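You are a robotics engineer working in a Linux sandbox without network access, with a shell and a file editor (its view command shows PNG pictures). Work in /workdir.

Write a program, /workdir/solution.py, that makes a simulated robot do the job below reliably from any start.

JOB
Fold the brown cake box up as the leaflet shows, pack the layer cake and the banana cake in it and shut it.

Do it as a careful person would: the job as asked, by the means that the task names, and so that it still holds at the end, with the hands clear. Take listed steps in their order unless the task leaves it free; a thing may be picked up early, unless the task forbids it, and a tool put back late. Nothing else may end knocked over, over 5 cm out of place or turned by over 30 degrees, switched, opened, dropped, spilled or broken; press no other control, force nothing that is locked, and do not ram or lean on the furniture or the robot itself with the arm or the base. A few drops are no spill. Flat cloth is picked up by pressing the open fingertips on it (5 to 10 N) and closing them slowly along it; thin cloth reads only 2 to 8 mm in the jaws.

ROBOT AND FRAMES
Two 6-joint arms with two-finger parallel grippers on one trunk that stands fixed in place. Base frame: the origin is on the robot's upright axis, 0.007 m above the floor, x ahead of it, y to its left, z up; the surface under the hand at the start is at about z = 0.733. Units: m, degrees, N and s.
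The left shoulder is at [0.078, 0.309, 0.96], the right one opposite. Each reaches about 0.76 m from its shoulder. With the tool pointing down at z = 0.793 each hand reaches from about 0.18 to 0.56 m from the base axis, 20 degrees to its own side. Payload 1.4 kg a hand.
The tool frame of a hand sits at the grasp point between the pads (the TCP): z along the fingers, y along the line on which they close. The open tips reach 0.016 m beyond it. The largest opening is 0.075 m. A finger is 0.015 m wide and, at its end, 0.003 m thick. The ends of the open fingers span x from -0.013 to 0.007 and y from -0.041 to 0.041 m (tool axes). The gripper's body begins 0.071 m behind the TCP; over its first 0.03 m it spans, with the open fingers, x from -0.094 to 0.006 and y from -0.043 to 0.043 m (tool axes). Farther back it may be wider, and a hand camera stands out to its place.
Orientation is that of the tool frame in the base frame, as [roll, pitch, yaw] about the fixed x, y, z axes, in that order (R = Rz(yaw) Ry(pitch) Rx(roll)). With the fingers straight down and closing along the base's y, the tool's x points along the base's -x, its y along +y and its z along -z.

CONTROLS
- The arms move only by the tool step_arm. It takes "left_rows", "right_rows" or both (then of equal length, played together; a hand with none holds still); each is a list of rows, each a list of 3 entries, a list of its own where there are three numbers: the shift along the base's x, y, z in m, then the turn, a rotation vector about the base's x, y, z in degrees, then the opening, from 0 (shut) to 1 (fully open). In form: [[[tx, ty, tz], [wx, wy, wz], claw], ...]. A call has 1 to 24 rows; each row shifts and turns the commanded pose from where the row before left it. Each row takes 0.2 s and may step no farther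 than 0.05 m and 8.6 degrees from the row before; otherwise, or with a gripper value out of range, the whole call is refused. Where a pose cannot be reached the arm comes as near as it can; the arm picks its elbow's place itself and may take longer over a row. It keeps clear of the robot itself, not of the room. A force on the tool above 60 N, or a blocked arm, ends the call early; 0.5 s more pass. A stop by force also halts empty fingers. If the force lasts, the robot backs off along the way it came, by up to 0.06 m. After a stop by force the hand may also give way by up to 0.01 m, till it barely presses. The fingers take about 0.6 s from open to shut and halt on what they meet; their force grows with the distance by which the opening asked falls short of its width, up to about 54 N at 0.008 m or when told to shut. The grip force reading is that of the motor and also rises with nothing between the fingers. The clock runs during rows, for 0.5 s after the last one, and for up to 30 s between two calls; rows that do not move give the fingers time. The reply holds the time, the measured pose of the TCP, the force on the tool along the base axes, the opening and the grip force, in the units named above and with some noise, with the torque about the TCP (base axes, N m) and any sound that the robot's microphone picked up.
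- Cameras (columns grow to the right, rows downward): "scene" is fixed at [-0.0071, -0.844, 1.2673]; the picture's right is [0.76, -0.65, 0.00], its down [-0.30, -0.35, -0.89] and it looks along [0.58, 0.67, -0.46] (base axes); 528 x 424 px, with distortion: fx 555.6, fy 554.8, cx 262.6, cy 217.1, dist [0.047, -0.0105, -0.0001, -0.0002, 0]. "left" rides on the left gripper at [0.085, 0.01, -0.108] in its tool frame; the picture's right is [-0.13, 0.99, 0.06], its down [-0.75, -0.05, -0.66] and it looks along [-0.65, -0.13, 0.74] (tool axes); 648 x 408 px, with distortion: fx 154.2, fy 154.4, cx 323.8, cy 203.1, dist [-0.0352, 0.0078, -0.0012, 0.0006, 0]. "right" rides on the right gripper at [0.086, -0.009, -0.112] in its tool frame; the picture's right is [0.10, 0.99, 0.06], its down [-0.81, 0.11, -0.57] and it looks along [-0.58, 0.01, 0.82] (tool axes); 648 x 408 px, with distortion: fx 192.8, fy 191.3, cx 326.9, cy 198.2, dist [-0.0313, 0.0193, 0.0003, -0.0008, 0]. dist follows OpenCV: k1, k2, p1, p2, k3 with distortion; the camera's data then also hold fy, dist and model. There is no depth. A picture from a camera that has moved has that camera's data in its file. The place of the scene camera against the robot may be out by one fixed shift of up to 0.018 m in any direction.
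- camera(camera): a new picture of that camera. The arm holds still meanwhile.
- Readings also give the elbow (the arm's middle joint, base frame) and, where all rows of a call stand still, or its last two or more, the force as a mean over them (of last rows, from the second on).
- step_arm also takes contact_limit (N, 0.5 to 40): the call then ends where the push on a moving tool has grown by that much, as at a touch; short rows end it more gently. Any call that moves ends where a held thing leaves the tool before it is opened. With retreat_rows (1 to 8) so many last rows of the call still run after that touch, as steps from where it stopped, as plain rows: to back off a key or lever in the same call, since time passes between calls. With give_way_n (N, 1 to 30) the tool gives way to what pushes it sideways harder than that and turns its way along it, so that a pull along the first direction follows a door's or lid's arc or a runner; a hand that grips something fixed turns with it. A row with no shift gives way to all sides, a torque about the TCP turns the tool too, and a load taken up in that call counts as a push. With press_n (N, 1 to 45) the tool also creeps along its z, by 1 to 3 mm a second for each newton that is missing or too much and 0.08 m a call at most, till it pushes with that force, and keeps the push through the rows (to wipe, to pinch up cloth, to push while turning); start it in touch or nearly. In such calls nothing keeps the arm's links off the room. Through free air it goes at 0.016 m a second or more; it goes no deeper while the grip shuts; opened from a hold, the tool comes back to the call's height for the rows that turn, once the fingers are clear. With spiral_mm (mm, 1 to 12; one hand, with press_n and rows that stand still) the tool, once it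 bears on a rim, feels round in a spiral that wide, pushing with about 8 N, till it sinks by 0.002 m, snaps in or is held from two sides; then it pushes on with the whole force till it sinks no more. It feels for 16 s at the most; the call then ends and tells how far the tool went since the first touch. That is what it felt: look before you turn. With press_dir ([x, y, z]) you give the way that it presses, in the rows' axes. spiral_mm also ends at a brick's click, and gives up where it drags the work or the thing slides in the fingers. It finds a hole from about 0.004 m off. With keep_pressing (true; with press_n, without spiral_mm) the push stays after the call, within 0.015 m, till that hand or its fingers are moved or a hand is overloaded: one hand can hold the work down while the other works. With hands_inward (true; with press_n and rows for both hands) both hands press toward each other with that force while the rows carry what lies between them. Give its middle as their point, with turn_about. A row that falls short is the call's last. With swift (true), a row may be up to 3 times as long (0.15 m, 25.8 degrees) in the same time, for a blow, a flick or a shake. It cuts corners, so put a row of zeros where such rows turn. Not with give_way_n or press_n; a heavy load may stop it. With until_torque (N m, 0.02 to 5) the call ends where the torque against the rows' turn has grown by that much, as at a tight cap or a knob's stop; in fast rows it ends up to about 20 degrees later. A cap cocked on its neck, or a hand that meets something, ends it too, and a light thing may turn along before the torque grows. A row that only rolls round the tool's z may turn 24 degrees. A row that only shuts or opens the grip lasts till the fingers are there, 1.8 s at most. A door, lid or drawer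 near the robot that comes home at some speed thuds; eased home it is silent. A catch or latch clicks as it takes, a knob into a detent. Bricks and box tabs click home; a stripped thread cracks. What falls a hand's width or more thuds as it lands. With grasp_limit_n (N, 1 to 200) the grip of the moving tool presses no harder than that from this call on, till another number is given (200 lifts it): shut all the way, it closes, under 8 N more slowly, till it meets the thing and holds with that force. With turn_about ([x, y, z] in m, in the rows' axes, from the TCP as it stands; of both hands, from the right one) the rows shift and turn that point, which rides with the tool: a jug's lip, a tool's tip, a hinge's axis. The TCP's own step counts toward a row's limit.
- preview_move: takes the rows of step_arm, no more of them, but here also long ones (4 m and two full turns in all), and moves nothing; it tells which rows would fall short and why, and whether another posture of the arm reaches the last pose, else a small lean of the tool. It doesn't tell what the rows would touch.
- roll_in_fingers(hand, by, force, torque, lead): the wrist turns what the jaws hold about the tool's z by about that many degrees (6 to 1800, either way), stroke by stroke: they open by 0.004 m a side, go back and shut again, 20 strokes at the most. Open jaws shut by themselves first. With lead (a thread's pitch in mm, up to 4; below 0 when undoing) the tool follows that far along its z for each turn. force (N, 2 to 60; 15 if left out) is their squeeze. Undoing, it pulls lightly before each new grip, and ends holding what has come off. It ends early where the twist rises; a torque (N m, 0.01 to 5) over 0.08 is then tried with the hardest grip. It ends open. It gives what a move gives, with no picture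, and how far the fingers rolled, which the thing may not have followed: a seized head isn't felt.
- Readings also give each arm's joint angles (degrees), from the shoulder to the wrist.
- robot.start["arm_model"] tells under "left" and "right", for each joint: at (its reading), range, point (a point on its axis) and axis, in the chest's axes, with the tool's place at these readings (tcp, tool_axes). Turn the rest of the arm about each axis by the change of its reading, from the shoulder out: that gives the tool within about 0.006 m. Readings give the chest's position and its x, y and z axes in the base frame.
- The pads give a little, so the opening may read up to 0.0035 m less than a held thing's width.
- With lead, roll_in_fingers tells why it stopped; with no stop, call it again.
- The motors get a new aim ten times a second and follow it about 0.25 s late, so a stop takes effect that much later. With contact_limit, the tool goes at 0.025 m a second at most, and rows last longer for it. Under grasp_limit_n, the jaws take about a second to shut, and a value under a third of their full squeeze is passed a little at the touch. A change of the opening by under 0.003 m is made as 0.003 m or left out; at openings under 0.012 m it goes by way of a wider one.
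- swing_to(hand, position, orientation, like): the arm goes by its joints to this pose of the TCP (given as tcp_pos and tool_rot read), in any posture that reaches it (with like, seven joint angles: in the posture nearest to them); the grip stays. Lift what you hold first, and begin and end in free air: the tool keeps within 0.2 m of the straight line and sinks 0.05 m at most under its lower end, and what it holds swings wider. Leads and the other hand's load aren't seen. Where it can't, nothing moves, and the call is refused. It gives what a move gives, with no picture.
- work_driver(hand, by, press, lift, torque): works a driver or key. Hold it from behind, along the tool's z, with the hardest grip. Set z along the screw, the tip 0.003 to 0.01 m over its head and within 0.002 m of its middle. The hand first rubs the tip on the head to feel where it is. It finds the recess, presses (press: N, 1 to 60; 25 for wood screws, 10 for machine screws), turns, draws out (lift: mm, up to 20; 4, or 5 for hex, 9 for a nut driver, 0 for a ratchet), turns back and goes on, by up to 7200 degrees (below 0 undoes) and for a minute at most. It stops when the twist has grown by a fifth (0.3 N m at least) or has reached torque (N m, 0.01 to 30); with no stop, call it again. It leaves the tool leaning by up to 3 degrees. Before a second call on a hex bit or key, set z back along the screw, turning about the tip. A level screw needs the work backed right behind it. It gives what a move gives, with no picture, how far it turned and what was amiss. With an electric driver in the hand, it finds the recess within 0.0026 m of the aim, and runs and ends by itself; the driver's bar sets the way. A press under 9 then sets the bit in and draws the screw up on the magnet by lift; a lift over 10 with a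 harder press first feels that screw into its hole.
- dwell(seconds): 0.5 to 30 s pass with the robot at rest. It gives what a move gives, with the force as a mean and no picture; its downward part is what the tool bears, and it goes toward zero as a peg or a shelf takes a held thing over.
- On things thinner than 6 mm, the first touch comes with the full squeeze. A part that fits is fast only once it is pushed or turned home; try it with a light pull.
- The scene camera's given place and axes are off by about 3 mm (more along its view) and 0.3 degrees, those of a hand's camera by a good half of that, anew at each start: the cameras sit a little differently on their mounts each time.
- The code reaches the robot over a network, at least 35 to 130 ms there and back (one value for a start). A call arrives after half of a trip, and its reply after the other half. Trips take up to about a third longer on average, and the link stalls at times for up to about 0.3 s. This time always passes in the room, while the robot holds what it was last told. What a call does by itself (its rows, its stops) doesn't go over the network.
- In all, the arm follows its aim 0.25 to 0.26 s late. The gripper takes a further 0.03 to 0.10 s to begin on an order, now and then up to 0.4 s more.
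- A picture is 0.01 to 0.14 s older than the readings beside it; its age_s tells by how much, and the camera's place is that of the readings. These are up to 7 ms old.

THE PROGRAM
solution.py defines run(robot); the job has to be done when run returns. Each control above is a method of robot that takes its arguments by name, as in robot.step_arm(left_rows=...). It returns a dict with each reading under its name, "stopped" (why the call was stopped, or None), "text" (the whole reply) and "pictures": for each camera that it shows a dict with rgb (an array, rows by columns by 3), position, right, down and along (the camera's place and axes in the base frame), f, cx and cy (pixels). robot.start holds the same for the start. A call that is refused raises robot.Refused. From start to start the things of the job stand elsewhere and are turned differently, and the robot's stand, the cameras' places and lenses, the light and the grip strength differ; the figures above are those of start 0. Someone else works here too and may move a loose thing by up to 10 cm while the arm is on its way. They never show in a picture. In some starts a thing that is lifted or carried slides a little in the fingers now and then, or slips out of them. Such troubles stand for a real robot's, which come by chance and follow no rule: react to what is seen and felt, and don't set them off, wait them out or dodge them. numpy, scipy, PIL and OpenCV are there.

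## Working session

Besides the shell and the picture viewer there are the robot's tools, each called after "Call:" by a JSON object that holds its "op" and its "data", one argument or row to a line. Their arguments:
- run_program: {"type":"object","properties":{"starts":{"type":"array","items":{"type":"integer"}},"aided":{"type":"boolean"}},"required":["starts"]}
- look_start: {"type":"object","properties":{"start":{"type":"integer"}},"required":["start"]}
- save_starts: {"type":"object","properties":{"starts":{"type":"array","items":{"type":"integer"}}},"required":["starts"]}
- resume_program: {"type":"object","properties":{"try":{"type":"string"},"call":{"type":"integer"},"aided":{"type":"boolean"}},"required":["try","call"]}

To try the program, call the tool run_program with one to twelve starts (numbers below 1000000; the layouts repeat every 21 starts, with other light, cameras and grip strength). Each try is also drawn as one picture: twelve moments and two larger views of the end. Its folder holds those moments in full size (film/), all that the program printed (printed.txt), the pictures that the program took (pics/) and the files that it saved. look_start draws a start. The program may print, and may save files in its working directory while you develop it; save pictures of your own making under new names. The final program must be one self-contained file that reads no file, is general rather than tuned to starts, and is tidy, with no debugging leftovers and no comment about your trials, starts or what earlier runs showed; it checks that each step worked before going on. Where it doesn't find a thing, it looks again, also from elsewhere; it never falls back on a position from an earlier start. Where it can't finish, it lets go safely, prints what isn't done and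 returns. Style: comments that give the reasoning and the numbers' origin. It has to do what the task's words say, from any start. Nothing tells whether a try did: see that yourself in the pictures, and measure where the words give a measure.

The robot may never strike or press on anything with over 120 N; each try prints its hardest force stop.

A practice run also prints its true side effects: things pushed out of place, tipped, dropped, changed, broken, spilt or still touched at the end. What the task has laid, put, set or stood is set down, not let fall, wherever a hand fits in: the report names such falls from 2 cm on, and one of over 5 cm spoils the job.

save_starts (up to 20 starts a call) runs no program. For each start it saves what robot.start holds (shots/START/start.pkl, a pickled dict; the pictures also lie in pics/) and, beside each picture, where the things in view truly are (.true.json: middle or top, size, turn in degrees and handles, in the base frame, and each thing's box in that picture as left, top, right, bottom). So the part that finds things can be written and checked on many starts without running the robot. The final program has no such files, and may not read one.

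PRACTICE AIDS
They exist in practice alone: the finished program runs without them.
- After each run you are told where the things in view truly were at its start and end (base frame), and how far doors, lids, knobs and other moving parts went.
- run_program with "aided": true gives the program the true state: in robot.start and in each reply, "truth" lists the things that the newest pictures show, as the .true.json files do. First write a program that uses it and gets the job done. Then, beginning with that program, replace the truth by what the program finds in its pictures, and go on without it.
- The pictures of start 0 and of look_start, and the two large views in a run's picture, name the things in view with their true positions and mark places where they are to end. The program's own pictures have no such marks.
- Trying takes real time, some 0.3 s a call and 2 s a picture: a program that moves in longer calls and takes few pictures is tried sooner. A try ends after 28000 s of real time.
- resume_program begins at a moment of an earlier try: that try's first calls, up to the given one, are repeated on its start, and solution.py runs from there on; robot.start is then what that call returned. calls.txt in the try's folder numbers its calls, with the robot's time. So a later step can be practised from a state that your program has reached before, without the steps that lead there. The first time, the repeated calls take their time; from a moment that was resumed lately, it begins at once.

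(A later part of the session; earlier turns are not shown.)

Call:
{"op": "run_program", "data": {
  "starts": [6,14,15,16,17,18],
  "aided": true
}}

```text
start 6: the program ran to its end; ended at 1533 s after 981 calls; force stops 0; side effects: none; picture: runs/064_start6/film.png
truly, at the start (base frame, m): brown cake box middle [0.479, -0.088, 0.739], turned -129.0 degrees; layer cake middle [0.589, 0.227, 0.754], turned 149.0 degrees; brown cake box inside top [0.48, -0.089, 0.741], turned -129.0 degrees; banana cake middle [0.517, 0.452, 0.754], turned -24.0 degrees; brown cake box right back ear middle [0.487, -0.247, 0.739], turned to 0.0 degrees (shut 90.0, open 0.0); brown cake box right lid wing middle [0.577, -0.307, 0.739], turned to 0.0 degrees (shut 90.0, open 0.0); brown cake box right side middle [0.404, -0.179, 0.739], turned to 0.0 degrees (shut 90.0, open 0.0); brown cake box right front ear middle [0.321, -0.111, 0.739], turned to -0.0 degrees (shut 90.0, open 0.0); brown cake box back wall middle [0.562, -0.157, 0.739], turned to -0.0 degrees (shut 90.0, open 0.0); brown cake box lid middle [0.642, -0.222, 0.739], turned to 0.0 degrees (shut 90.0, open 0.0)
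truly, at the end (base frame, m): brown cake box middle [0.482, 0.009, 0.739], turned 180.0 degrees; layer cake middle [0.655, 0.048, 0.754], turned 162.0 degrees; banana cake middle [0.517, 0.452, 0.754], turned -24.0 degrees; brown cake box lid flap middle [0.482, -0.214, 0.902], turned to 65.0 degrees (shut 90.0, open 0.0); brown cake box right lid wing middle [0.398, -0.156, 0.844], turned to 97.6 degrees (shut 90.0, open 0.0); brown cake box lid middle [0.482, -0.168, 0.827], turned to 6.1 degrees (shut 90.0, open 0.0); brown cake box wall top middle [0.482, 0.087, 0.793], turned to 82.3 degrees (shut 90.0, open 0.0); brown cake box front wall middle [0.482, 0.091, 0.766], turned to 89.5 degrees (shut 90.0, open 0.0); brown cake box inner wall middle [0.482, 0.084, 0.767], turned to 96.9 degrees (shut 90.0, open 0.0); brown cake box left lid wing middle [0.565, -0.156, 0.844], turned to 102.2 degrees (shut 90.0, open 0.0); brown cake box right side middle [0.391, 0.009, 0.766], turned to 90.0 degrees (shut 90.0, open 0.0); brown cake box right back ear middle [0.42, -0.069, 0.766], turned to 90.0 degrees (shut 90.0, open 0.0); brown cake box back wall middle [0.482, -0.093, 0.756], turned to 39.2 degrees (shut 90.0, open 0.0); brown cake box left back ear middle [0.545, -0.071, 0.766], turned to 87.0 degrees (shut 90.0, open 0.0); brown cake box left side middle [0.574, 0.009, 0.766], turned to 88.9 degrees (shut 90.0, open 0.0)
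truly, parts that move: brown cake box right back ear turns from 90 (shut) to 0 (open) degrees: 0 at the start, -24.6 to 153.4 on the way, 90 at the end; brown cake box right lid wing turns from 90 (shut) to 0 (open) degrees: 0 at the start, 0 to 164 on the way, 97.6 at the end; brown cake box right side turns from 90 (shut) to 0 (open) degrees: 0 at the start, 0 to 145.2 on the way, 90 at the end; brown cake box right front ear turns from 90 (shut) to 0 (open) degrees: -0 at the start, -24.7 to 148.7 on the way, 89.6 at the end; brown cake box back wall turns from 90 (shut) to 0 (open) degrees: -0 at the start, -1 to 41 on the way, 39.2 at the end; brown cake box lid turns from 90 (shut) to 0 (open) degrees: 0 at the start, -0.1 to 18.6 on the way, 6.1 at the end; brown cake box front wall turns from 90 (shut) to 0 (open) degrees: -0 at the start, -2.1 to 90.6 on the way, 89.5 at the end; brown cake box wall top turns from 90 (shut) to 0 (open) degrees: -0 at the start, -0 to 97 on the way, 82.3 at the end
Stopped, because the layer cake does not get into the box. Not done: pack the layer cake, pack the banana cake, shut the box

start 14: the program ran to its end; ended at 231 s after 140 calls; force stops 0; side effects: none; picture: runs/064_start14/film.png
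truly, at the start (base frame, m): brown cake box middle [0.421, -0.283, 0.743], turned 138.0 degrees; layer cake middle [0.476, -0.013, 0.758], turned -19.0 degrees; brown cake box inside top [0.42, -0.284, 0.744], turned 138.0 degrees; banana cake middle [0.69, 0.215, 0.758], turned 175.0 degrees; brown cake box right side middle [0.334, -0.203, 0.743], turned to 0.0 degrees (shut 90.0, open 0.0); brown cake box right back ear middle [0.261, -0.283, 0.743], turned to 0.0 degrees (shut 90.0, open 0.0); brown cake box back wall middle [0.348, -0.363, 0.743], turned to -0.0 degrees (shut 90.0, open 0.0); brown cake box right front ear middle [0.406, -0.124, 0.743], turned to -0.0 degrees (shut 90.0, open 0.0); brown cake box front wall middle [0.494, -0.203, 0.743], turned to -0.0 degrees (shut 90.0, open 0.0); brown cake box right lid wing middle [0.197, -0.369, 0.743], turned to 0.0 degrees (shut 90.0, open 0.0); brown cake box wall top middle [0.514, -0.18, 0.743], turned to -0.0 degrees (shut 90.0, open 0.0); brown cake box lid middle [0.279, -0.439, 0.743], turned to -0.0 degrees (shut 90.0, open 0.0); brown cake box inner wall middle [0.534, -0.159, 0.743], turned to -0.0 degrees (shut 90.0, open 0.0); brown cake box left side middle [0.508, -0.362, 0.743], turned to -0.0 degrees (shut 90.0, open 0.0); brown cake box left back ear middle [0.436, -0.442, 0.743], turned to 0.0 degrees (shut 90.0, open 0.0); brown cake box left front ear middle [0.581, -0.282, 0.743], turned to -0.0 degrees (shut 90.0, open 0.0)
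truly, at the end (base frame, m): brown cake box middle [0.421, -0.283, 0.743], turned 138.0 degrees; layer cake middle [0.476, -0.013, 0.758], turned -19.0 degrees; brown cake box inside top [0.42, -0.284, 0.744], turned 138.0 degrees; banana cake middle [0.6, 0.124, 0.758], turned 163.0 degrees; brown cake box lid middle [0.279, -0.439, 0.743], turned to -0.0 degrees (shut 90.0, open 0.0); brown cake box back wall middle [0.348, -0.363, 0.743], turned to -0.0 degrees (shut 90.0, open 0.0); brown cake box left lid wing middle [0.356, -0.514, 0.743], turned to 0.0 degrees (shut 90.0, open 0.0); brown cake box left back ear middle [0.436, -0.442, 0.743], turned to 0.0 degrees (shut 90.0, open 0.0); brown cake box right lid wing middle [0.197, -0.369, 0.743], turned to 0.0 degrees (shut 90.0, open 0.0); brown cake box lid flap middle [0.213, -0.512, 0.743], turned to 0.0 degrees (shut 90.0, open 0.0); brown cake box right back ear middle [0.261, -0.283, 0.743], turned to 0.0 degrees (shut 90.0, open 0.0); brown cake box left side middle [0.508, -0.362, 0.743], turned to -0.0 degrees (shut 90.0, open 0.0); brown cake box right side middle [0.334, -0.203, 0.743], turned to 0.0 degrees (shut 90.0, open 0.0); brown cake box front wall middle [0.494, -0.203, 0.743], turned to -0.0 degrees (shut 90.0, open 0.0); brown cake box left front ear middle [0.581, -0.282, 0.743], turned to -0.0 degrees (shut 90.0, open 0.0); brown cake box wall top middle [0.514, -0.18, 0.743], turned to -0.0 degrees (shut 90.0, open 0.0)
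truly, parts that move: brown cake box right side turns from 90 (shut) to 0 (open) degrees: 0 at the start, 0 to 0 on the way, 0 at the end; brown cake box right back ear turns from 90 (shut) to 0 (open) degrees: 0 at the start, 0 to 0 on the way, 0 at the end; brown cake box back wall turns from 90 (shut) to 0 (open) degrees: -0 at the start, -0 to -0 on the way, -0 at the end; brown cake box right front ear turns from 90 (shut) to 0 (open) degrees: -0 at the start, -0 to -0 on the way, -0 at the end; brown cake box front wall turns from 90 (shut) to 0 (open) degrees: -0 at the start, -0 to -0 on the way, -0 at the end; brown cake box right lid wing turns from 90 (shut) to 0 (open) degrees: 0 at the start, 0 to 0 on the way, 0 at the end; brown cake box wall top turns from 90 (shut) to 0 (open) degrees: -0 at the start, -0 to -0 on the way, -0 at the end; brown cake box lid turns from 90 (shut) to 0 (open) degrees: -0 at the start, -0 to -0 on the way, -0 at the end
Stopped, because the layer cake cannot be found. Not done: make room for folding, fold up the sides, fold in the ears, roll and lock the front wall, fold the wings and the flap, raise the back wall and the lid, pack the layer cake, pack the banana cake, shut the box

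start 15: the program ran to its end; ended at 1150 s after 718 calls; force stops 0; side effects: none; picture: runs/064_start15/film.png
truly, at the start (base frame, m): brown cake box middle [0.448, -0.247, 0.738], turned 169.0 degrees; layer cake middle [0.416, 0.007, 0.751], turned 146.0 degrees; brown cake box inside top [0.448, -0.249, 0.739], turned 169.0 degrees; banana cake middle [0.531, 0.154, 0.751], turned -179.0 degrees; brown cake box right lid wing middle [0.301, -0.436, 0.738], turned to 0.0 degrees (shut 90.0, open 0.0); brown cake box lid flap middle [0.387, -0.55, 0.738], turned to 0.0 degrees (shut 90.0, open 0.0); brown cake box lid middle [0.407, -0.454, 0.738], turned to 0.0 degrees (shut 90.0, open 0.0); brown cake box right back ear middle [0.311, -0.329, 0.738], turned to 0.0 degrees (shut 90.0, open 0.0); brown cake box back wall middle [0.427, -0.353, 0.738], turned to -0.0 degrees (shut 90.0, open 0.0); brown cake box left lid wing middle [0.511, -0.479, 0.738], turned to 0.0 degrees (shut 90.0, open 0.0); brown cake box right side middle [0.333, -0.223, 0.738], turned to 0.0 degrees (shut 90.0, open 0.0); brown cake box left back ear middle [0.543, -0.376, 0.738], turned to 0.0 degrees (shut 90.0, open 0.0)
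truly, at the end (base frame, m): brown cake box middle [0.468, 0.014, 0.738], turned 179.0 degrees; layer cake middle [0.603, 0.231, 0.751], turned 173.0 degrees; brown cake box inside top [0.468, 0.012, 0.739], turned 179.0 degrees; banana cake middle [0.599, 0.127, 0.751], turned 162.0 degrees; brown cake box lid flap middle [0.465, -0.262, 0.825], turned to 62.2 degrees (shut 90.0, open 0.0); brown cake box right lid wing middle [0.382, -0.185, 0.793], turned to 97.7 degrees (shut 90.0, open 0.0); brown cake box right front ear middle [0.407, 0.093, 0.765], turned to 89.6 degrees (shut 90.0, open 0.0); brown cake box lid middle [0.466, -0.191, 0.773], turned to 18.8 degrees (shut 90.0, open 0.0); brown cake box wall top middle [0.469, 0.093, 0.791], turned to 81.7 degrees (shut 90.0, open 0.0); brown cake box front wall middle [0.469, 0.096, 0.764], turned to 89.5 degrees (shut 90.0, open 0.0); brown cake box inner wall middle [0.469, 0.089, 0.766], turned to 97.4 degrees (shut 90.0, open 0.0); brown cake box left lid wing middle [0.549, -0.187, 0.793], turned to 99.6 degrees (shut 90.0, open 0.0); brown cake box left front ear middle [0.532, 0.092, 0.765], turned to 89.6 degrees (shut 90.0, open 0.0); brown cake box right side middle [0.376, 0.015, 0.764], turned to 89.6 degrees (shut 90.0, open 0.0); brown cake box right back ear middle [0.405, -0.064, 0.765], turned to 89.1 degrees (shut 90.0, open 0.0); brown cake box back wall middle [0.467, -0.094, 0.74], turned to 4.7 degrees (shut 90.0, open 0.0)
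truly, parts that move: brown cake box right lid wing turns from 90 (shut) to 0 (open) degrees: 0 at the start, 0 to 163.7 on the way, 97.7 at the end; brown cake box lid flap turns from 90 (shut) to 0 (open) degrees: 0 at the start, 0 to 110.4 on the way, 62.2 at the end; brown cake box lid turns from 90 (shut) to 0 (open) degrees: 0 at the start, -0.6 to 44.5 on the way, 18.8 at the end; brown cake box right back ear turns from 90 (shut) to 0 (open) degrees: 0 at the start, -26.1 to 153.4 on the way, 89.1 at the end; brown cake box back wall turns from 90 (shut) to 0 (open) degrees: -0 at the start, -1.7 to 4.7 on the way, 4.7 at the end; brown cake box left lid wing turns from 90 (shut) to 0 (open) degrees: 0 at the start, 0 to 167.3 on the way, 99.6 at the end; brown cake box right side turns from 90 (shut) to 0 (open) degrees: 0 at the start, 0 to 145.6 on the way, 89.6 at the end; brown cake box left back ear turns from 90 (shut) to 0 (open) degrees: 0 at the start, -26.5 to 140.8 on the way, 82.1 at the end
Stopped, because the lid does not come up. Not done: raise the back wall and the lid, pack the layer cake, pack the banana cake, shut the box

start 16: the program ran to its end; ended at 99 s after 59 calls; force stops 0; side effects: none; picture: runs/064_start16/film.png
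truly, at the start (base frame, m): brown cake box middle [0.391, -0.223, 0.749], turned 170.0 degrees; layer cake middle [0.436, 0.025, 0.763], turned -148.0 degrees; brown cake box inside top [0.391, -0.225, 0.751], turned 170.0 degrees; banana cake middle [0.639, 0.1, 0.763], turned -103.0 degrees; brown cake box right side middle [0.275, -0.202, 0.749], turned to -0.0 degrees (shut 90.0, open 0.0); brown cake box right back ear middle [0.256, -0.308, 0.749], turned to 0.0 degrees (shut 90.0, open 0.0); brown cake box back wall middle [0.372, -0.33, 0.749], turned to -0.0 degrees (shut 90.0, open 0.0); brown cake box right front ear middle [0.294, -0.096, 0.749], turned to -0.0 degrees (shut 90.0, open 0.0); brown cake box front wall middle [0.41, -0.116, 0.749], turned to -0.0 degrees (shut 90.0, open 0.0); brown cake box wall top middle [0.416, -0.087, 0.749], turned to -0.0 degrees (shut 90.0, open 0.0); brown cake box left side middle [0.508, -0.244, 0.749], turned to 0.0 degrees (shut 90.0, open 0.0); brown cake box inner wall middle [0.421, -0.058, 0.749], turned to -0.0 degrees (shut 90.0, open 0.0); brown cake box right lid wing middle [0.248, -0.415, 0.749], turned to 0.0 degrees (shut 90.0, open 0.0); brown cake box left back ear middle [0.489, -0.35, 0.749], turned to 0.0 degrees (shut 90.0, open 0.0); brown cake box lid middle [0.354, -0.431, 0.749], turned to 0.0 degrees (shut 90.0, open 0.0); brown cake box left front ear middle [0.526, -0.138, 0.749], turned to -0.0 degrees (shut 90.0, open 0.0)
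truly, at the end (base frame, m): brown cake box middle [0.391, -0.223, 0.749], turned 170.0 degrees; layer cake middle [0.436, 0.025, 0.763], turned -148.0 degrees; brown cake box inside top [0.391, -0.225, 0.751], turned 170.0 degrees; banana cake middle [0.639, 0.1, 0.763], turned -103.0 degrees; brown cake box lid middle [0.354, -0.431, 0.749], turned to 0.0 degrees (shut 90.0, open 0.0); brown cake box right lid wing middle [0.248, -0.415, 0.749], turned to 0.0 degrees (shut 90.0, open 0.0); brown cake box back wall middle [0.372, -0.33, 0.749], turned to -0.0 degrees (shut 90.0, open 0.0); brown cake box lid flap middle [0.337, -0.528, 0.749], turned to 0.0 degrees (shut 90.0, open 0.0); brown cake box right back ear middle [0.256, -0.308, 0.749], turned to 0.0 degrees (shut 90.0, open 0.0); brown cake box left lid wing middle [0.46, -0.453, 0.749], turned to 0.0 degrees (shut 90.0, open 0.0); brown cake box left back ear middle [0.489, -0.35, 0.749], turned to 0.0 degrees (shut 90.0, open 0.0); brown cake box right side middle [0.275, -0.202, 0.749], turned to -0.0 degrees (shut 90.0, open 0.0); brown cake box left side middle [0.508, -0.244, 0.749], turned to 0.0 degrees (shut 90.0, open 0.0); brown cake box front wall middle [0.41, -0.116, 0.749], turned to -0.0 degrees (shut 90.0, open 0.0); brown cake box right front ear middle [0.294, -0.096, 0.749], turned to -0.0 degrees (shut 90.0, open 0.0); brown cake box wall top middle [0.416, -0.087, 0.749], turned to -0.0 degrees (shut 90.0, open 0.0)
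truly, parts that move: brown cake box right side turns from 90 (shut) to 0 (open) degrees: -0 at the start, -0 to -0 on the way, -0 at the end; brown cake box right back ear turns from 90 (shut) to 0 (open) degrees: 0 at the start, 0 to 0 on the way, 0 at the end; brown cake box back wall turns from 90 (shut) to 0 (open) degrees: -0 at the start, -0 to -0 on the way, -0 at the end; brown cake box right front ear turns from 90 (shut) to 0 (open) degrees: -0 at the start, -0 to -0 on the way, -0 at the end; brown cake box front wall turns from 90 (shut) to 0 (open) degrees: -0 at the start, -0 to -0 on the way, -0 at the end; brown cake box wall top turns from 90 (shut) to 0 (open) degrees: -0 at the start, -0 to -0 on the way, -0 at the end; brown cake box left side turns from 90 (shut) to 0 (open) degrees: 0 at the start, 0 to 0 on the way, 0 at the end; brown cake box inner wall turns from 90 (shut) to 0 (open) degrees: -0 at the start, -0 to -0 on the way, -0 at the end
Stopped, because the layer cake cannot be found. Not done: make room for folding, fold up the sides, fold in the ears, roll and lock the front wall, fold the wings and the flap, raise the back wall and the lid, pack the layer cake, pack the banana cake, shut the box

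start 17: the program ran to its end; ended at 1036 s after 657 calls; force stops 1, the hardest at 69 N; side effects: none; picture: runs/064_start17/film.png
truly, at the start (base frame, m): brown cake box middle [0.459, -0.213, 0.735], turned -160.0 degrees; layer cake middle [0.483, 0.11, 0.748], turned 89.0 degrees; brown cake box inside top [0.46, -0.215, 0.736], turned -160.0 degrees; banana cake middle [0.686, 0.274, 0.748], turned -34.0 degrees; brown cake box right front ear middle [0.311, -0.153, 0.735], turned to -0.0 degrees (shut 90.0, open 0.0); brown cake box wall top middle [0.412, -0.084, 0.735], turned to -0.0 degrees (shut 90.0, open 0.0); brown cake box front wall middle [0.422, -0.112, 0.735], turned to -0.0 degrees (shut 90.0, open 0.0); brown cake box right side middle [0.348, -0.254, 0.735], turned to 0.0 degrees (shut 90.0, open 0.0); brown cake box inner wall middle [0.402, -0.056, 0.735], turned to -0.0 degrees (shut 90.0, open 0.0); brown cake box right back ear middle [0.385, -0.355, 0.735], turned to 0.0 degrees (shut 90.0, open 0.0); brown cake box left front ear middle [0.533, -0.072, 0.735], turned to -0.0 degrees (shut 90.0, open 0.0); brown cake box back wall middle [0.496, -0.315, 0.735], turned to -0.0 degrees (shut 90.0, open 0.0); brown cake box left side middle [0.57, -0.173, 0.735], turned to 0.0 degrees (shut 90.0, open 0.0); brown cake box left back ear middle [0.607, -0.274, 0.735], turned to 0.0 degrees (shut 90.0, open 0.0); brown cake box right lid wing middle [0.431, -0.452, 0.735], turned to 0.0 degrees (shut 90.0, open 0.0)
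truly, at the end (base frame, m): brown cake box middle [0.419, -0.027, 0.735], turned -180.0 degrees; layer cake middle [0.6, 0.226, 0.748], turned 172.0 degrees; brown cake box inside top [0.419, -0.029, 0.737], turned -180.0 degrees; banana cake middle [0.623, 0.121, 0.748], turned -18.0 degrees; brown cake box lid flap middle [0.419, -0.337, 0.735], turned to 0.0 degrees (shut 90.0, open 0.0); brown cake box right lid wing middle [0.311, -0.241, 0.735], turned to 0.2 degrees (shut 90.0, open 0.0); brown cake box lid middle [0.419, -0.238, 0.735], turned to -0.0 degrees (shut 90.0, open 0.0); brown cake box wall top middle [0.419, 0.087, 0.78], turned to 36.3 degrees (shut 90.0, open 0.0); brown cake box inner wall middle [0.419, 0.063, 0.792], turned to 72.6 degrees (shut 90.0, open 0.0); brown cake box front wall middle [0.419, 0.071, 0.756], turned to 52.1 degrees (shut 90.0, open 0.0); brown cake box right front ear middle [0.355, 0.053, 0.763], turned to 87.7 degrees (shut 90.0, open 0.0); brown cake box left lid wing middle [0.526, -0.241, 0.735], turned to 0.3 degrees (shut 90.0, open 0.0); brown cake box left front ear middle [0.482, 0.054, 0.763], turned to 85.8 degrees (shut 90.0, open 0.0); brown cake box back wall middle [0.419, -0.135, 0.735], turned to 0.0 degrees (shut 90.0, open 0.0); brown cake box right back ear middle [0.355, -0.105, 0.763], turned to 90.2 degrees (shut 90.0, open 0.0); brown cake box left back ear middle [0.482, -0.105, 0.763], turned to 89.0 degrees (shut 90.0, open 0.0)
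truly, parts that move: brown cake box right front ear turns from 90 (shut) to 0 (open) degrees: -0 at the start, -23.3 to 148.6 on the way, 87.7 at the end; brown cake box wall top turns from 90 (shut) to 0 (open) degrees: -0 at the start, -0.1 to 65.4 on the way, 36.3 at the end; brown cake box front wall turns from 90 (shut) to 0 (open) degrees: -0 at the start, -0.9 to 90.6 on the way, 52.1 at the end; brown cake box right side turns from 90 (shut) to 0 (open) degrees: 0 at the start, 0 to 144.5 on the way, 86.8 at the end; brown cake box inner wall turns from 90 (shut) to 0 (open) degrees: -0 at the start, -0 to 122.3 on the way, 72.6 at the end; brown cake box right back ear turns from 90 (shut) to 0 (open) degrees: 0 at the start, -23.2 to 153.2 on the way, 90.2 at the end; brown cake box left front ear turns from 90 (shut) to 0 (open) degrees: -0 at the start, -27.8 to 140.8 on the way, 85.8 at the end; brown cake box back wall turns from 90 (shut) to 0 (open) degrees: -0 at the start, -0.9 to 0.7 on the way, 0 at the end
Stopped, because the right hand fell short. Not done: roll and lock the front wall, fold the wings and the flap, raise the back wall and the lid, pack the layer cake, pack the banana cake, shut the box

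start 18: the program did not end by itself; ended at 41933 s after 53231 calls; force stops 0; side effects: none; picture: runs/064_start18/film.png
truly, at the start (base frame, m): brown cake box middle [0.482, -0.217, 0.748], turned -156.0 degrees; layer cake middle [0.657, 0.047, 0.762], turned -26.0 degrees; brown cake box inside top [0.483, -0.219, 0.749], turned -156.0 degrees; banana cake middle [0.5, 0.139, 0.762], turned -86.0 degrees; brown cake box right front ear middle [0.33, -0.168, 0.748], turned to -0.0 degrees (shut 90.0, open 0.0); brown cake box right side middle [0.375, -0.266, 0.748], turned to 0.0 degrees (shut 90.0, open 0.0); brown cake box front wall middle [0.437, -0.119, 0.748], turned to -0.0 degrees (shut 90.0, open 0.0); brown cake box wall top middle [0.425, -0.092, 0.748], turned to -0.0 degrees (shut 90.0, open 0.0); brown cake box right back ear middle [0.419, -0.364, 0.748], turned to 0.0 degrees (shut 90.0, open 0.0); brown cake box inner wall middle [0.413, -0.065, 0.748], turned to -0.0 degrees (shut 90.0, open 0.0); brown cake box back wall middle [0.527, -0.316, 0.748], turned to -0.0 degrees (shut 90.0, open 0.0); brown cake box left front ear middle [0.545, -0.071, 0.748], turned to -0.0 degrees (shut 90.0, open 0.0); brown cake box left side middle [0.59, -0.168, 0.748], turned to 0.0 degrees (shut 90.0, open 0.0); brown cake box right lid wing middle [0.473, -0.457, 0.748], turned to 0.0 degrees (shut 90.0, open 0.0); brown cake box lid middle [0.57, -0.41, 0.748], turned to 0.0 degrees (shut 90.0, open 0.0); brown cake box left back ear middle [0.634, -0.266, 0.748], turned to 0.0 degrees (shut 90.0, open 0.0)
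truly, at the end (base frame, m): brown cake box middle [0.482, -0.217, 0.748], turned -156.0 degrees; layer cake middle [0.628, 0.213, 0.762], turned -34.0 degrees; brown cake box inside top [0.483, -0.219, 0.749], turned -156.0 degrees; banana cake middle [0.5, 0.139, 0.762], turned -86.0 degrees; brown cake box right back ear middle [0.419, -0.364, 0.748], turned to 0.0 degrees (shut 90.0, open 0.0); brown cake box left front ear middle [0.545, -0.071, 0.748], turned to -0.0 degrees (shut 90.0, open 0.0); brown cake box inner wall middle [0.413, -0.065, 0.748], turned to -0.0 degrees (shut 90.0, open 0.0); brown cake box right side middle [0.375, -0.266, 0.748], turned to 0.0 degrees (shut 90.0, open 0.0); brown cake box right lid wing middle [0.473, -0.457, 0.748], turned to 0.0 degrees (shut 90.0, open 0.0); brown cake box wall top middle [0.425, -0.092, 0.748], turned to -0.0 degrees (shut 90.0, open 0.0); brown cake box front wall middle [0.437, -0.119, 0.748], turned to -0.0 degrees (shut 90.0, open 0.0); brown cake box back wall middle [0.527, -0.316, 0.748], turned to -0.0 degrees (shut 90.0, open 0.0); brown cake box right front ear middle [0.33, -0.168, 0.748], turned to -0.0 degrees (shut 90.0, open 0.0); brown cake box lid middle [0.57, -0.41, 0.748], turned to 0.0 degrees (shut 90.0, open 0.0); brown cake box left side middle [0.59, -0.168, 0.748], turned to 0.0 degrees (shut 90.0, open 0.0); brown cake box lid flap middle [0.61, -0.499, 0.748], turned to 0.0 degrees (shut 90.0, open 0.0)
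truly, parts that move: brown cake box right front ear turns from 90 (shut) to 0 (open) degrees: -0 at the start, -0 to -0 on the way, -0 at the end; brown cake box right side turns from 90 (shut) to 0 (open) degrees: 0 at the start, 0 to 0 on the way, 0 at the end; brown cake box front wall turns from 90 (shut) to 0 (open) degrees: -0 at the start, -0 to -0 on the way, -0 at the end; brown cake box wall top turns from 90 (shut) to 0 (open) degrees: -0 at the start, -0 to -0 on the way, -0 at the end; brown cake box right back ear turns from 90 (shut) to 0 (open) degrees: 0 at the start, 0 to 0 on the way, 0 at the end; brown cake box inner wall turns from 90 (shut) to 0 (open) degrees: -0 at the start, -0 to -0 on the way, -0 at the end; brown cake box back wall turns from 90 (shut) to 0 (open) degrees: -0 at the start, -0 to -0 on the way, -0 at the end; brown cake box left front ear turns from 90 (shut) to 0 (open) degrees: -0 at the start, -0 to -0 on the way, -0 at the end
```

```bash
cd /workdir/dev && ./py s.py 064 | sed -E 's/<[0-9]+ no (lay|ban)> //g' | cut -c1-900; grep -oh 'gripR* [0-9./]* [0-9.]*N' ../runs/064*/notes.txt | tr '\n' ' '
```

```text
== 064_start14 cal90 0,4,0,0 carr:ban600,124,758,0 | ['#0']
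== 064_start15 cal84 -1,4,2,0 carr:ban599,127,751,0 carr:lay603,231,751,0 s15 s26 U66 s16 s26 U64 U87 P86 s87 click roll:FR=90 TO=82 IN=98 box431,-26,738,0 s18 s30 U66 P100 s18 U- U66 P98 s17 U62 lift:LI=5 FL=62 <660 68,65 1,8,-1 FL~66> {664 right hand out of reach, : row 14 (row 14: the arm would meet the other arm; short by 0.003 m and 1.0 deg lift:LI=10 FL=62 <671 70,64 1,11,0 BA~3 FL~72> {675 right hand out of reach, : row 13 (row 13: the arm would meet the other arm; short by 0.01 m and 3.0 degr lift:LI=12 FL=62 <682 71,64 1,9,0 BA~3 FL~73> {686 right hand out of reach, : row 13 (row 13: the arm would meet the other arm; short by 0.009 m and 3.0 deg lift:LI=14 FL=62 <693 72,64 2,9,0 BA~3 FL~76> {697 right hand out of reach, : row 13 (row 13: the arm would meet the other arm; short by 0.008 m and 3.0 deg lift:LI=19 FL=62 <704 FAIL 61,55,60,54,58,59,57 2,9,0 BA~6 FL~76> <707 68,61 0,6
== 064_start16 cal44 13,-3,-1,-1 | ['#0']
== 064_start17 cal42 -9,4,1,0 carr:ban693,276,748,0 carr:ban623,121,748,0 carr:lay600,226,748,0 s15 s24 U66 s14 s20 s28 U65 U86 P83 P86 s83 s83 roll:nfe=88 ffe=86 FR=53 TO=36 IN=73 {639 left hand out of reach, : row 6 (row 6: the arm would meet the other arm; short by 0.001 m and 7.0 degree {641 left hand out of reach, : row 1 (row 1: the arm would meet the other arm; short by 0.01 m and 0.0 degrees {642 left hand out of reach, : row 1 (row 1: the arm would meet the other arm; short by 0.007 m and 2.0 degree {643 left hand out of reach, : row 1 (row 1: the arm would meet the other arm; short by 0.008 m and 2.0 degree {644 left hand out of reach, : row 1 (row 1: the arm would meet the other arm; short by 0.007 m and 2.0 degree {645 left hand out of reach, : row 1 (row 1: the arm would meet the other arm; short by 0.006 m and 0.0 degree {646 the right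 forearm leant on something, up to 6 N}
grip 43.3/43.6 5.3N grip 48.6/46.7 5.6N grip 48.5/45.3 4.7N grip 40.7/43.2 5.2N grip 41.6/41.9 4.7N grip 40.9/42.5 4.8N grip 44.6/44.3 4.7N Traceback (most recent call last):
  File "/workdir/dev/s.py", line 4, in <module>
    t=re.sub(r'\s+',' ',open(d+'/notes.txt').read()); o=[]
                        ~~~~^^^^^^^^^^^^^^^^
FileNotFoundError: [Errno 2] No such file or directory: '/workdir/runs/064_start18/notes.txt'
```

```bash
cd /workdir; ls; ls runs | tail -20; wc -l src/*
```

```text
dev
pics
runs
shots
solution.py
src
start0
055_start9
056_start6
057_start9
058_start9
059_start9
060_start5
061_start5
062_start0
062_start10
062_start11
062_start12
062_start13
062_start6
063_start12
064_start14
064_start15
064_start16
064_start17
064_start18
064_start6
  107 src/a_geometry.py
  103 src/b_arms.py
   71 src/c_blank.py
  437 src/d_vision.py
  261 src/e_rig.py
  410 src/f_fold.py
  207 src/g_cakes.py
  177 src/h_lid.py
   34 src/i_run.py
 1807 total
```

```bash
cd /workdir; cat src/g_cakes.py
```

```text
# ---------------------------------------------------------------- handling the cakes

def cake_grips(pitches, rolls=(0,), skews=(0,), offsets=(0,)):
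    """Grips across a cake's width, in its frame, the plainest first. Leaning along the cake costs nothing but room;
    leaning across it (roll) holds only while the upper fingertip still meets its side, which is up to 20 degrees."""
    grips = []
    for pitch, roll, skew, offset, turn in itertools.product(pitches, rolls, skews, offsets, (0, 180)):
        G = placed(rot(EZ, turn + skew) @ rot(EX, roll) @ rot(EY, -pitch) @ DOWN, np.array([offset, 0, 11]))
        lowest = apply(G, np.vstack(hand_shapes(62) + [CAMERA_LUMP]))[:, 2].min()
        grips.append((abs(pitch - 3) + 4 * abs(roll) + 3 * abs(skew) + abs(offset), shift(0, 0, max(0, 6 - lowest)) @ G))
    return [G for _, G in sorted(grips, key=lambda grip: grip[0])]


PLAIN_GRIPS = cake_grips(range(-10, 36, 5))  # with these the gripper's body clears the box's walls
FAR_GRIPS = cake_grips(range(-20, 51, 10), range(-20, 21, 10), (-12, 0, 12), (-30, 0, 30))
HAND_CLOUD = np.vstack([np.linspace(a, b, 5) for lump in hand_shapes(JAWS) + [CAMERA_LUMP] for a, b in itertools.combinations(lump, 2)])


def clears(T, frame, size):
    """Whether the hand keeps 8 mm off a block that stands on a frame."""
    return (np.abs(apply(inv(frame) @ T, HAND_CLOUD)) > np.multiply(size, (0.5, 0.5, 1)) + 8).any(1).all()


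def first_grip(rig, cake, grips, *frames, margin=3):
    """The first of the grips that the left hand can make at all of these places of a cake, and just above them."""
    def possible(T):
        return (room(solve("left", T)) > -9 and rig.left.room(T, shift(0, 0, 40) @ T) > margin
                and all(in_box(rig, other) or clears(T, other.frame, other.size) for other in others(rig, cake)))

    return next((G for G in grips if all(possible(F @ G) for F in frames)), None)


def others(rig, cake):
    return [other for other in rig.cakes.values() if other.name != cake.name]


def in_box(rig, cake):
    return (np.abs(apply(inv(rig.belief.box), cake.frame[:3, 3])[:2]) < (HALF_U, HALF_V)).all()


def distance_between(a, b):
    return norm(a[:, None] - b).min()


def in_the_way(cake):
    """Whether it lies where the box is to go, or the left hand, which lies almost flat 345 before the box's middle."""
    rim = cake.rim()[:, :2]
    return (rim < np.add(FRONT_SPOT, (115, 345))).all(1).any() or (rim < np.add(LID_SPOT, (120, 110))).all(1).any()


def survey(rig, names):
    """Finds these cakes on the table, looking from more places as needed. Gives the pictures."""
    views = []
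    # The fingers hide what lies straight beyond them, so the hand looks sideways and has the far table beside them.
    for x, y, yaw in ((510, 90, -66), (540, 330, 85), (540, 270, -85), (520, 180, 100), (470, 360, -85), (420, 0, -45)):
        point = np.array([x, y, 0.0])
        rig.left.overlook(point, rig.left.facing(point, yaw, -15), 220)
        views.append(rig.view("left"))
        if len(views) > 1:
            found = {name: find_cake(rig.belief, views, name, 0.8 - 0.05 * len(views)) for name in names}
            if all(found.values()):
                rig.cakes.update(found)
                return views
    raise Failed("the " + " and the ".join(name for name in names if not found[name]) + " cannot be found")


def bare_table(rig, views, cake):
    """The grid's cells that some picture shows as even grey, and those that this cake will leave free."""
    bare = np.zeros(GRID.shape[:2], bool)
    for view in views:
        light = np.log(view.rgb.sum(-1) + 24)
        uneven = cv2.morphologyEx(light, cv2.MORPH_GRADIENT, np.ones((3, 3))) > 0.12
        free = np.float32((norm(view.hue) < 0.12) & ~uneven) + cake.patch(view, inv(rig.belief.camera(view)), 25)
        bare |= np.multiply(*from_above(rig.belief, view, free, cake.numbers[2])) > 0.5
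    return bare


def parking(rig, cake, bare):
    """A grip and a place for the cake: out of the way, on bare table, and easy to take it from."""
    hand, z, percent = rig.left, cake.numbers[2], cake.numbers[4]
    frames = rig.belief.frames(rig.belief.x)
    taken = np.vstack([other.rim(0) for other in others(rig, cake)] + [apply(frames[name], RIMS[name]) for name in PANELS])
    spots = []
    for x, y, turn in itertools.product(range(580, 641, 10), range(100, 321, 15), (0, -20, 20)):
        spot = Cake(cake.name, x, y, z, bearing(*(x, y) - foot(hand.name)[:2]) + turn, percent + 12)
        if not in_the_way(spot) and (gap := distance_between(spot.rim(0), taken)) > 25:
            cells = np.int32(np.round((np.vstack([spot.rim(0, m) for m in range(-20, 16, 5)])[:, :2] - GRID[0, 0, :2]) / CELL))
            # Low y keeps off the table's end, and leaves room beside it for the other cake.
            spots.append((3000 * (1 - bare[tuple(cells.T)].mean()) + 2 * x + y + abs(turn) - 3 * min(gap, 45), spot.frame))
    spots = [F for _, F in sorted(spots, key=lambda spot: spot[0]) if first_grip(rig, cake, PLAIN_GRIPS[-6:-2], F, margin=3.5) is not None]
    for margin in (3, 1.5, 0):
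        grips = [G for G in FAR_GRIPS if first_grip(rig, cake, [G], cake.frame, margin=margin) is not None][:20]
        for F, turn in itertools.product(spots, (0, 180)):
            if (G := first_grip(rig, cake, grips, F @ pose(rot(EZ, turn)), margin=margin)) is not None:
                return G, F @ pose(rot(EZ, turn))
    return None, None


def holds(hand, width):
    """Whether the jaws have a cake of this width. Empty, they read up to 0.3 N or have shut."""
    return hand.width > width - 8 and hand.squeeze > 0.6


def grip_gently(hand, width, squeeze):
    """Closes in on a cake till the jaws press it with this force, or up to 2 N more."""
    # A force limit is passed at the touch, so the jaws go by width instead. They step by whole mm from where they are,
    # 3 at the least, and may make a late step twice. So only the least step ever touches, and near the cake each one
    # reaches 1 mm farther than the last, or 2 if it is soft. It is asked for short, so that a touch prompts no other.
    touches = 0
    while hand.width > width - 7 and touches < 10:
        hand.move(gap=hand.width - 2.7)
        touches += hand.squeeze > 1.2
        if hand.squeeze > squeeze:
            if abs(hand.goal[2, 1]) > 0.1:  # jaws that lean across the cake have to follow it as it turns into them
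                hand.move(gap=0, grasp_limit_n=squeeze - 1.5)
            return
        if hand.width < width + 7 or hand.squeeze > 1.2:
            hand.move(gap=hand.width + (5 if touches < 4 else 4))
            hand.move(gap=hand.width - 2.7)
    raise Upset


def pick_up(rig, cake, grip):
    """Takes a last look from just above the cake, in case it has been moved, and lifts it. Gives where it lay."""
    hand = rig.left
    hand.travel(shift(0, 0, 36) @ cake.frame @ grip, JAWS)
    view = rig.view(hand.name)
    seen, quality = fit_cake(rig.belief, [view], cake, (4, 4, 0, 3, 0), in_box(rig, cake))
    change, sight = seen.numbers - cake.numbers, unit((cake.frame - rig.belief.camera(view))[:3, 3])
    if sight[2] > -0.7:  # a grazing view tells where the cake is, but not how far off
        change[:3] -= sight * (sight @ change[:3])
    if quality < 0.1 or norm(change) > 18:
        raise Upset
    frame = Cake(cake.name, *cake.numbers + change).frame
    hand.move(shift(0, 0, 36) @ frame @ grip, min(JAWS, cake.size[1] + (18 if in_box(rig, cake) else 26)))
    if not hand.lower(frame @ grip):
        raise Upset
    grip_gently(hand, cake.size[1], rig.cake_squeeze)
    hand.move(shift(0, 0, 14) @ hand.goal, speed=60)
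    hand.settle(9)
    return frame


def carry_cake(rig, cake, grip, target, height):
    """Takes a cake to a target at this height and sets it down; or back where it lay, if something is in the way."""
    hand, home = rig.left, pick_up(rig, cake, grip)
    for frame in (target, home):
        hand.travel(shift(0, 0, height) @ frame @ grip, height=height + 8)
        if not holds(hand, cake.size[1]):
            rig.cake_squeeze = min(7.0, rig.cake_squeeze + 1.2)
            break
        if hand.lower(frame @ grip):
            hand.move(push=-2 * EZ)  # so that it bears on the ground before the jaws open
            hand.move(gap=hand.width + 10, push=NONE, grasp_limit_n=200)
            hand.move(shift(0, 0, 60) @ hand.goal, speed=80)
            rig.cakes[cake.name] = Cake(cake.name, *frame[:3, 3], bearing(*frame[:2, 0]), cake.numbers[4])
            return
    raise Upset


def put_aside(rig, cake, views):
    """Gives whether there was a place for the cake and a way to get it there."""
    grip, target = parking(rig, cake, bare_table(rig, views, cake))
    if grip is None:
        return False
    way = np.linspace(cake.frame[:3, 3], target[:3, 3], 20)
    free = all(distance_between(way, other.rim(0)) > 80 for other in others(rig, cake))
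    with attempt(rig.left):
        carry_cake(rig, cake, grip, target, 12 if free else 44)
    return True


def make_room(rig):
    """Moves the cakes that lie in the way of the folding, or too far off for a plain grip."""
    for _ in tries(12, "the cakes do not stay out of the way"):
        views = survey(rig, CAKES)
        due = [cake for cake in rig.cakes.values() if in_the_way(cake) or first_grip(rig, cake, PLAIN_GRIPS, cake.frame) is None]
        if not due:
            return rig.left.rest()
        # The farther one goes first, as it takes up the spare room. If there is none, the other cake has to move over.
        order = sorted(rig.cakes.values(), key=lambda cake: (cake not in due, -cake.numbers[0]))
        if not any(put_aside(rig, cake, views) for cake in order):
            raise Failed("the cakes cannot be put out of the way")


def pack(rig, name, v):
    """Lays a cake across the box at v, and sees that it lies clear of where the wings and the flap go in."""
    hand = rig.left
    for _ in tries(8, f"the {name} does not get into the box"):
        rig.look(hand, 0, 30)
        target = rig.belief.box @ shift(0, v, CARD / 2)
        meant = Cake(name, *target[:3, 3], rig.belief.place[3], rig.cakes[name].numbers[4])
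        cake, quality = fit_cake(rig.belief, rig.views[:1], meant, (10, 10, 0, 8, 0), True)
        if quality > 0.2 and in_box(rig, cake):
            if (np.abs(apply(inv(target), cake.rim())[:, :2]) < (78, 34)).all():
                rig.cakes[name] = cake
                return
        else:
            views, cake = survey(rig, [name]), rig.cakes[name]
        plans = ((G, T) for G in PLAIN_GRIPS for T in (target, target @ pose(rot(EZ, 180))) if first_grip(rig, cake, [G], cake.frame, T) is not None)
        if plan := next(plans, None):
            with attempt(hand):
                carry_cake(rig, cake, *plan, 12 if in_box(rig, cake) else 70)
        elif in_box(rig, cake) or not put_aside(rig, cake, views):
            raise Failed(f"the {name} is out of reach")
```

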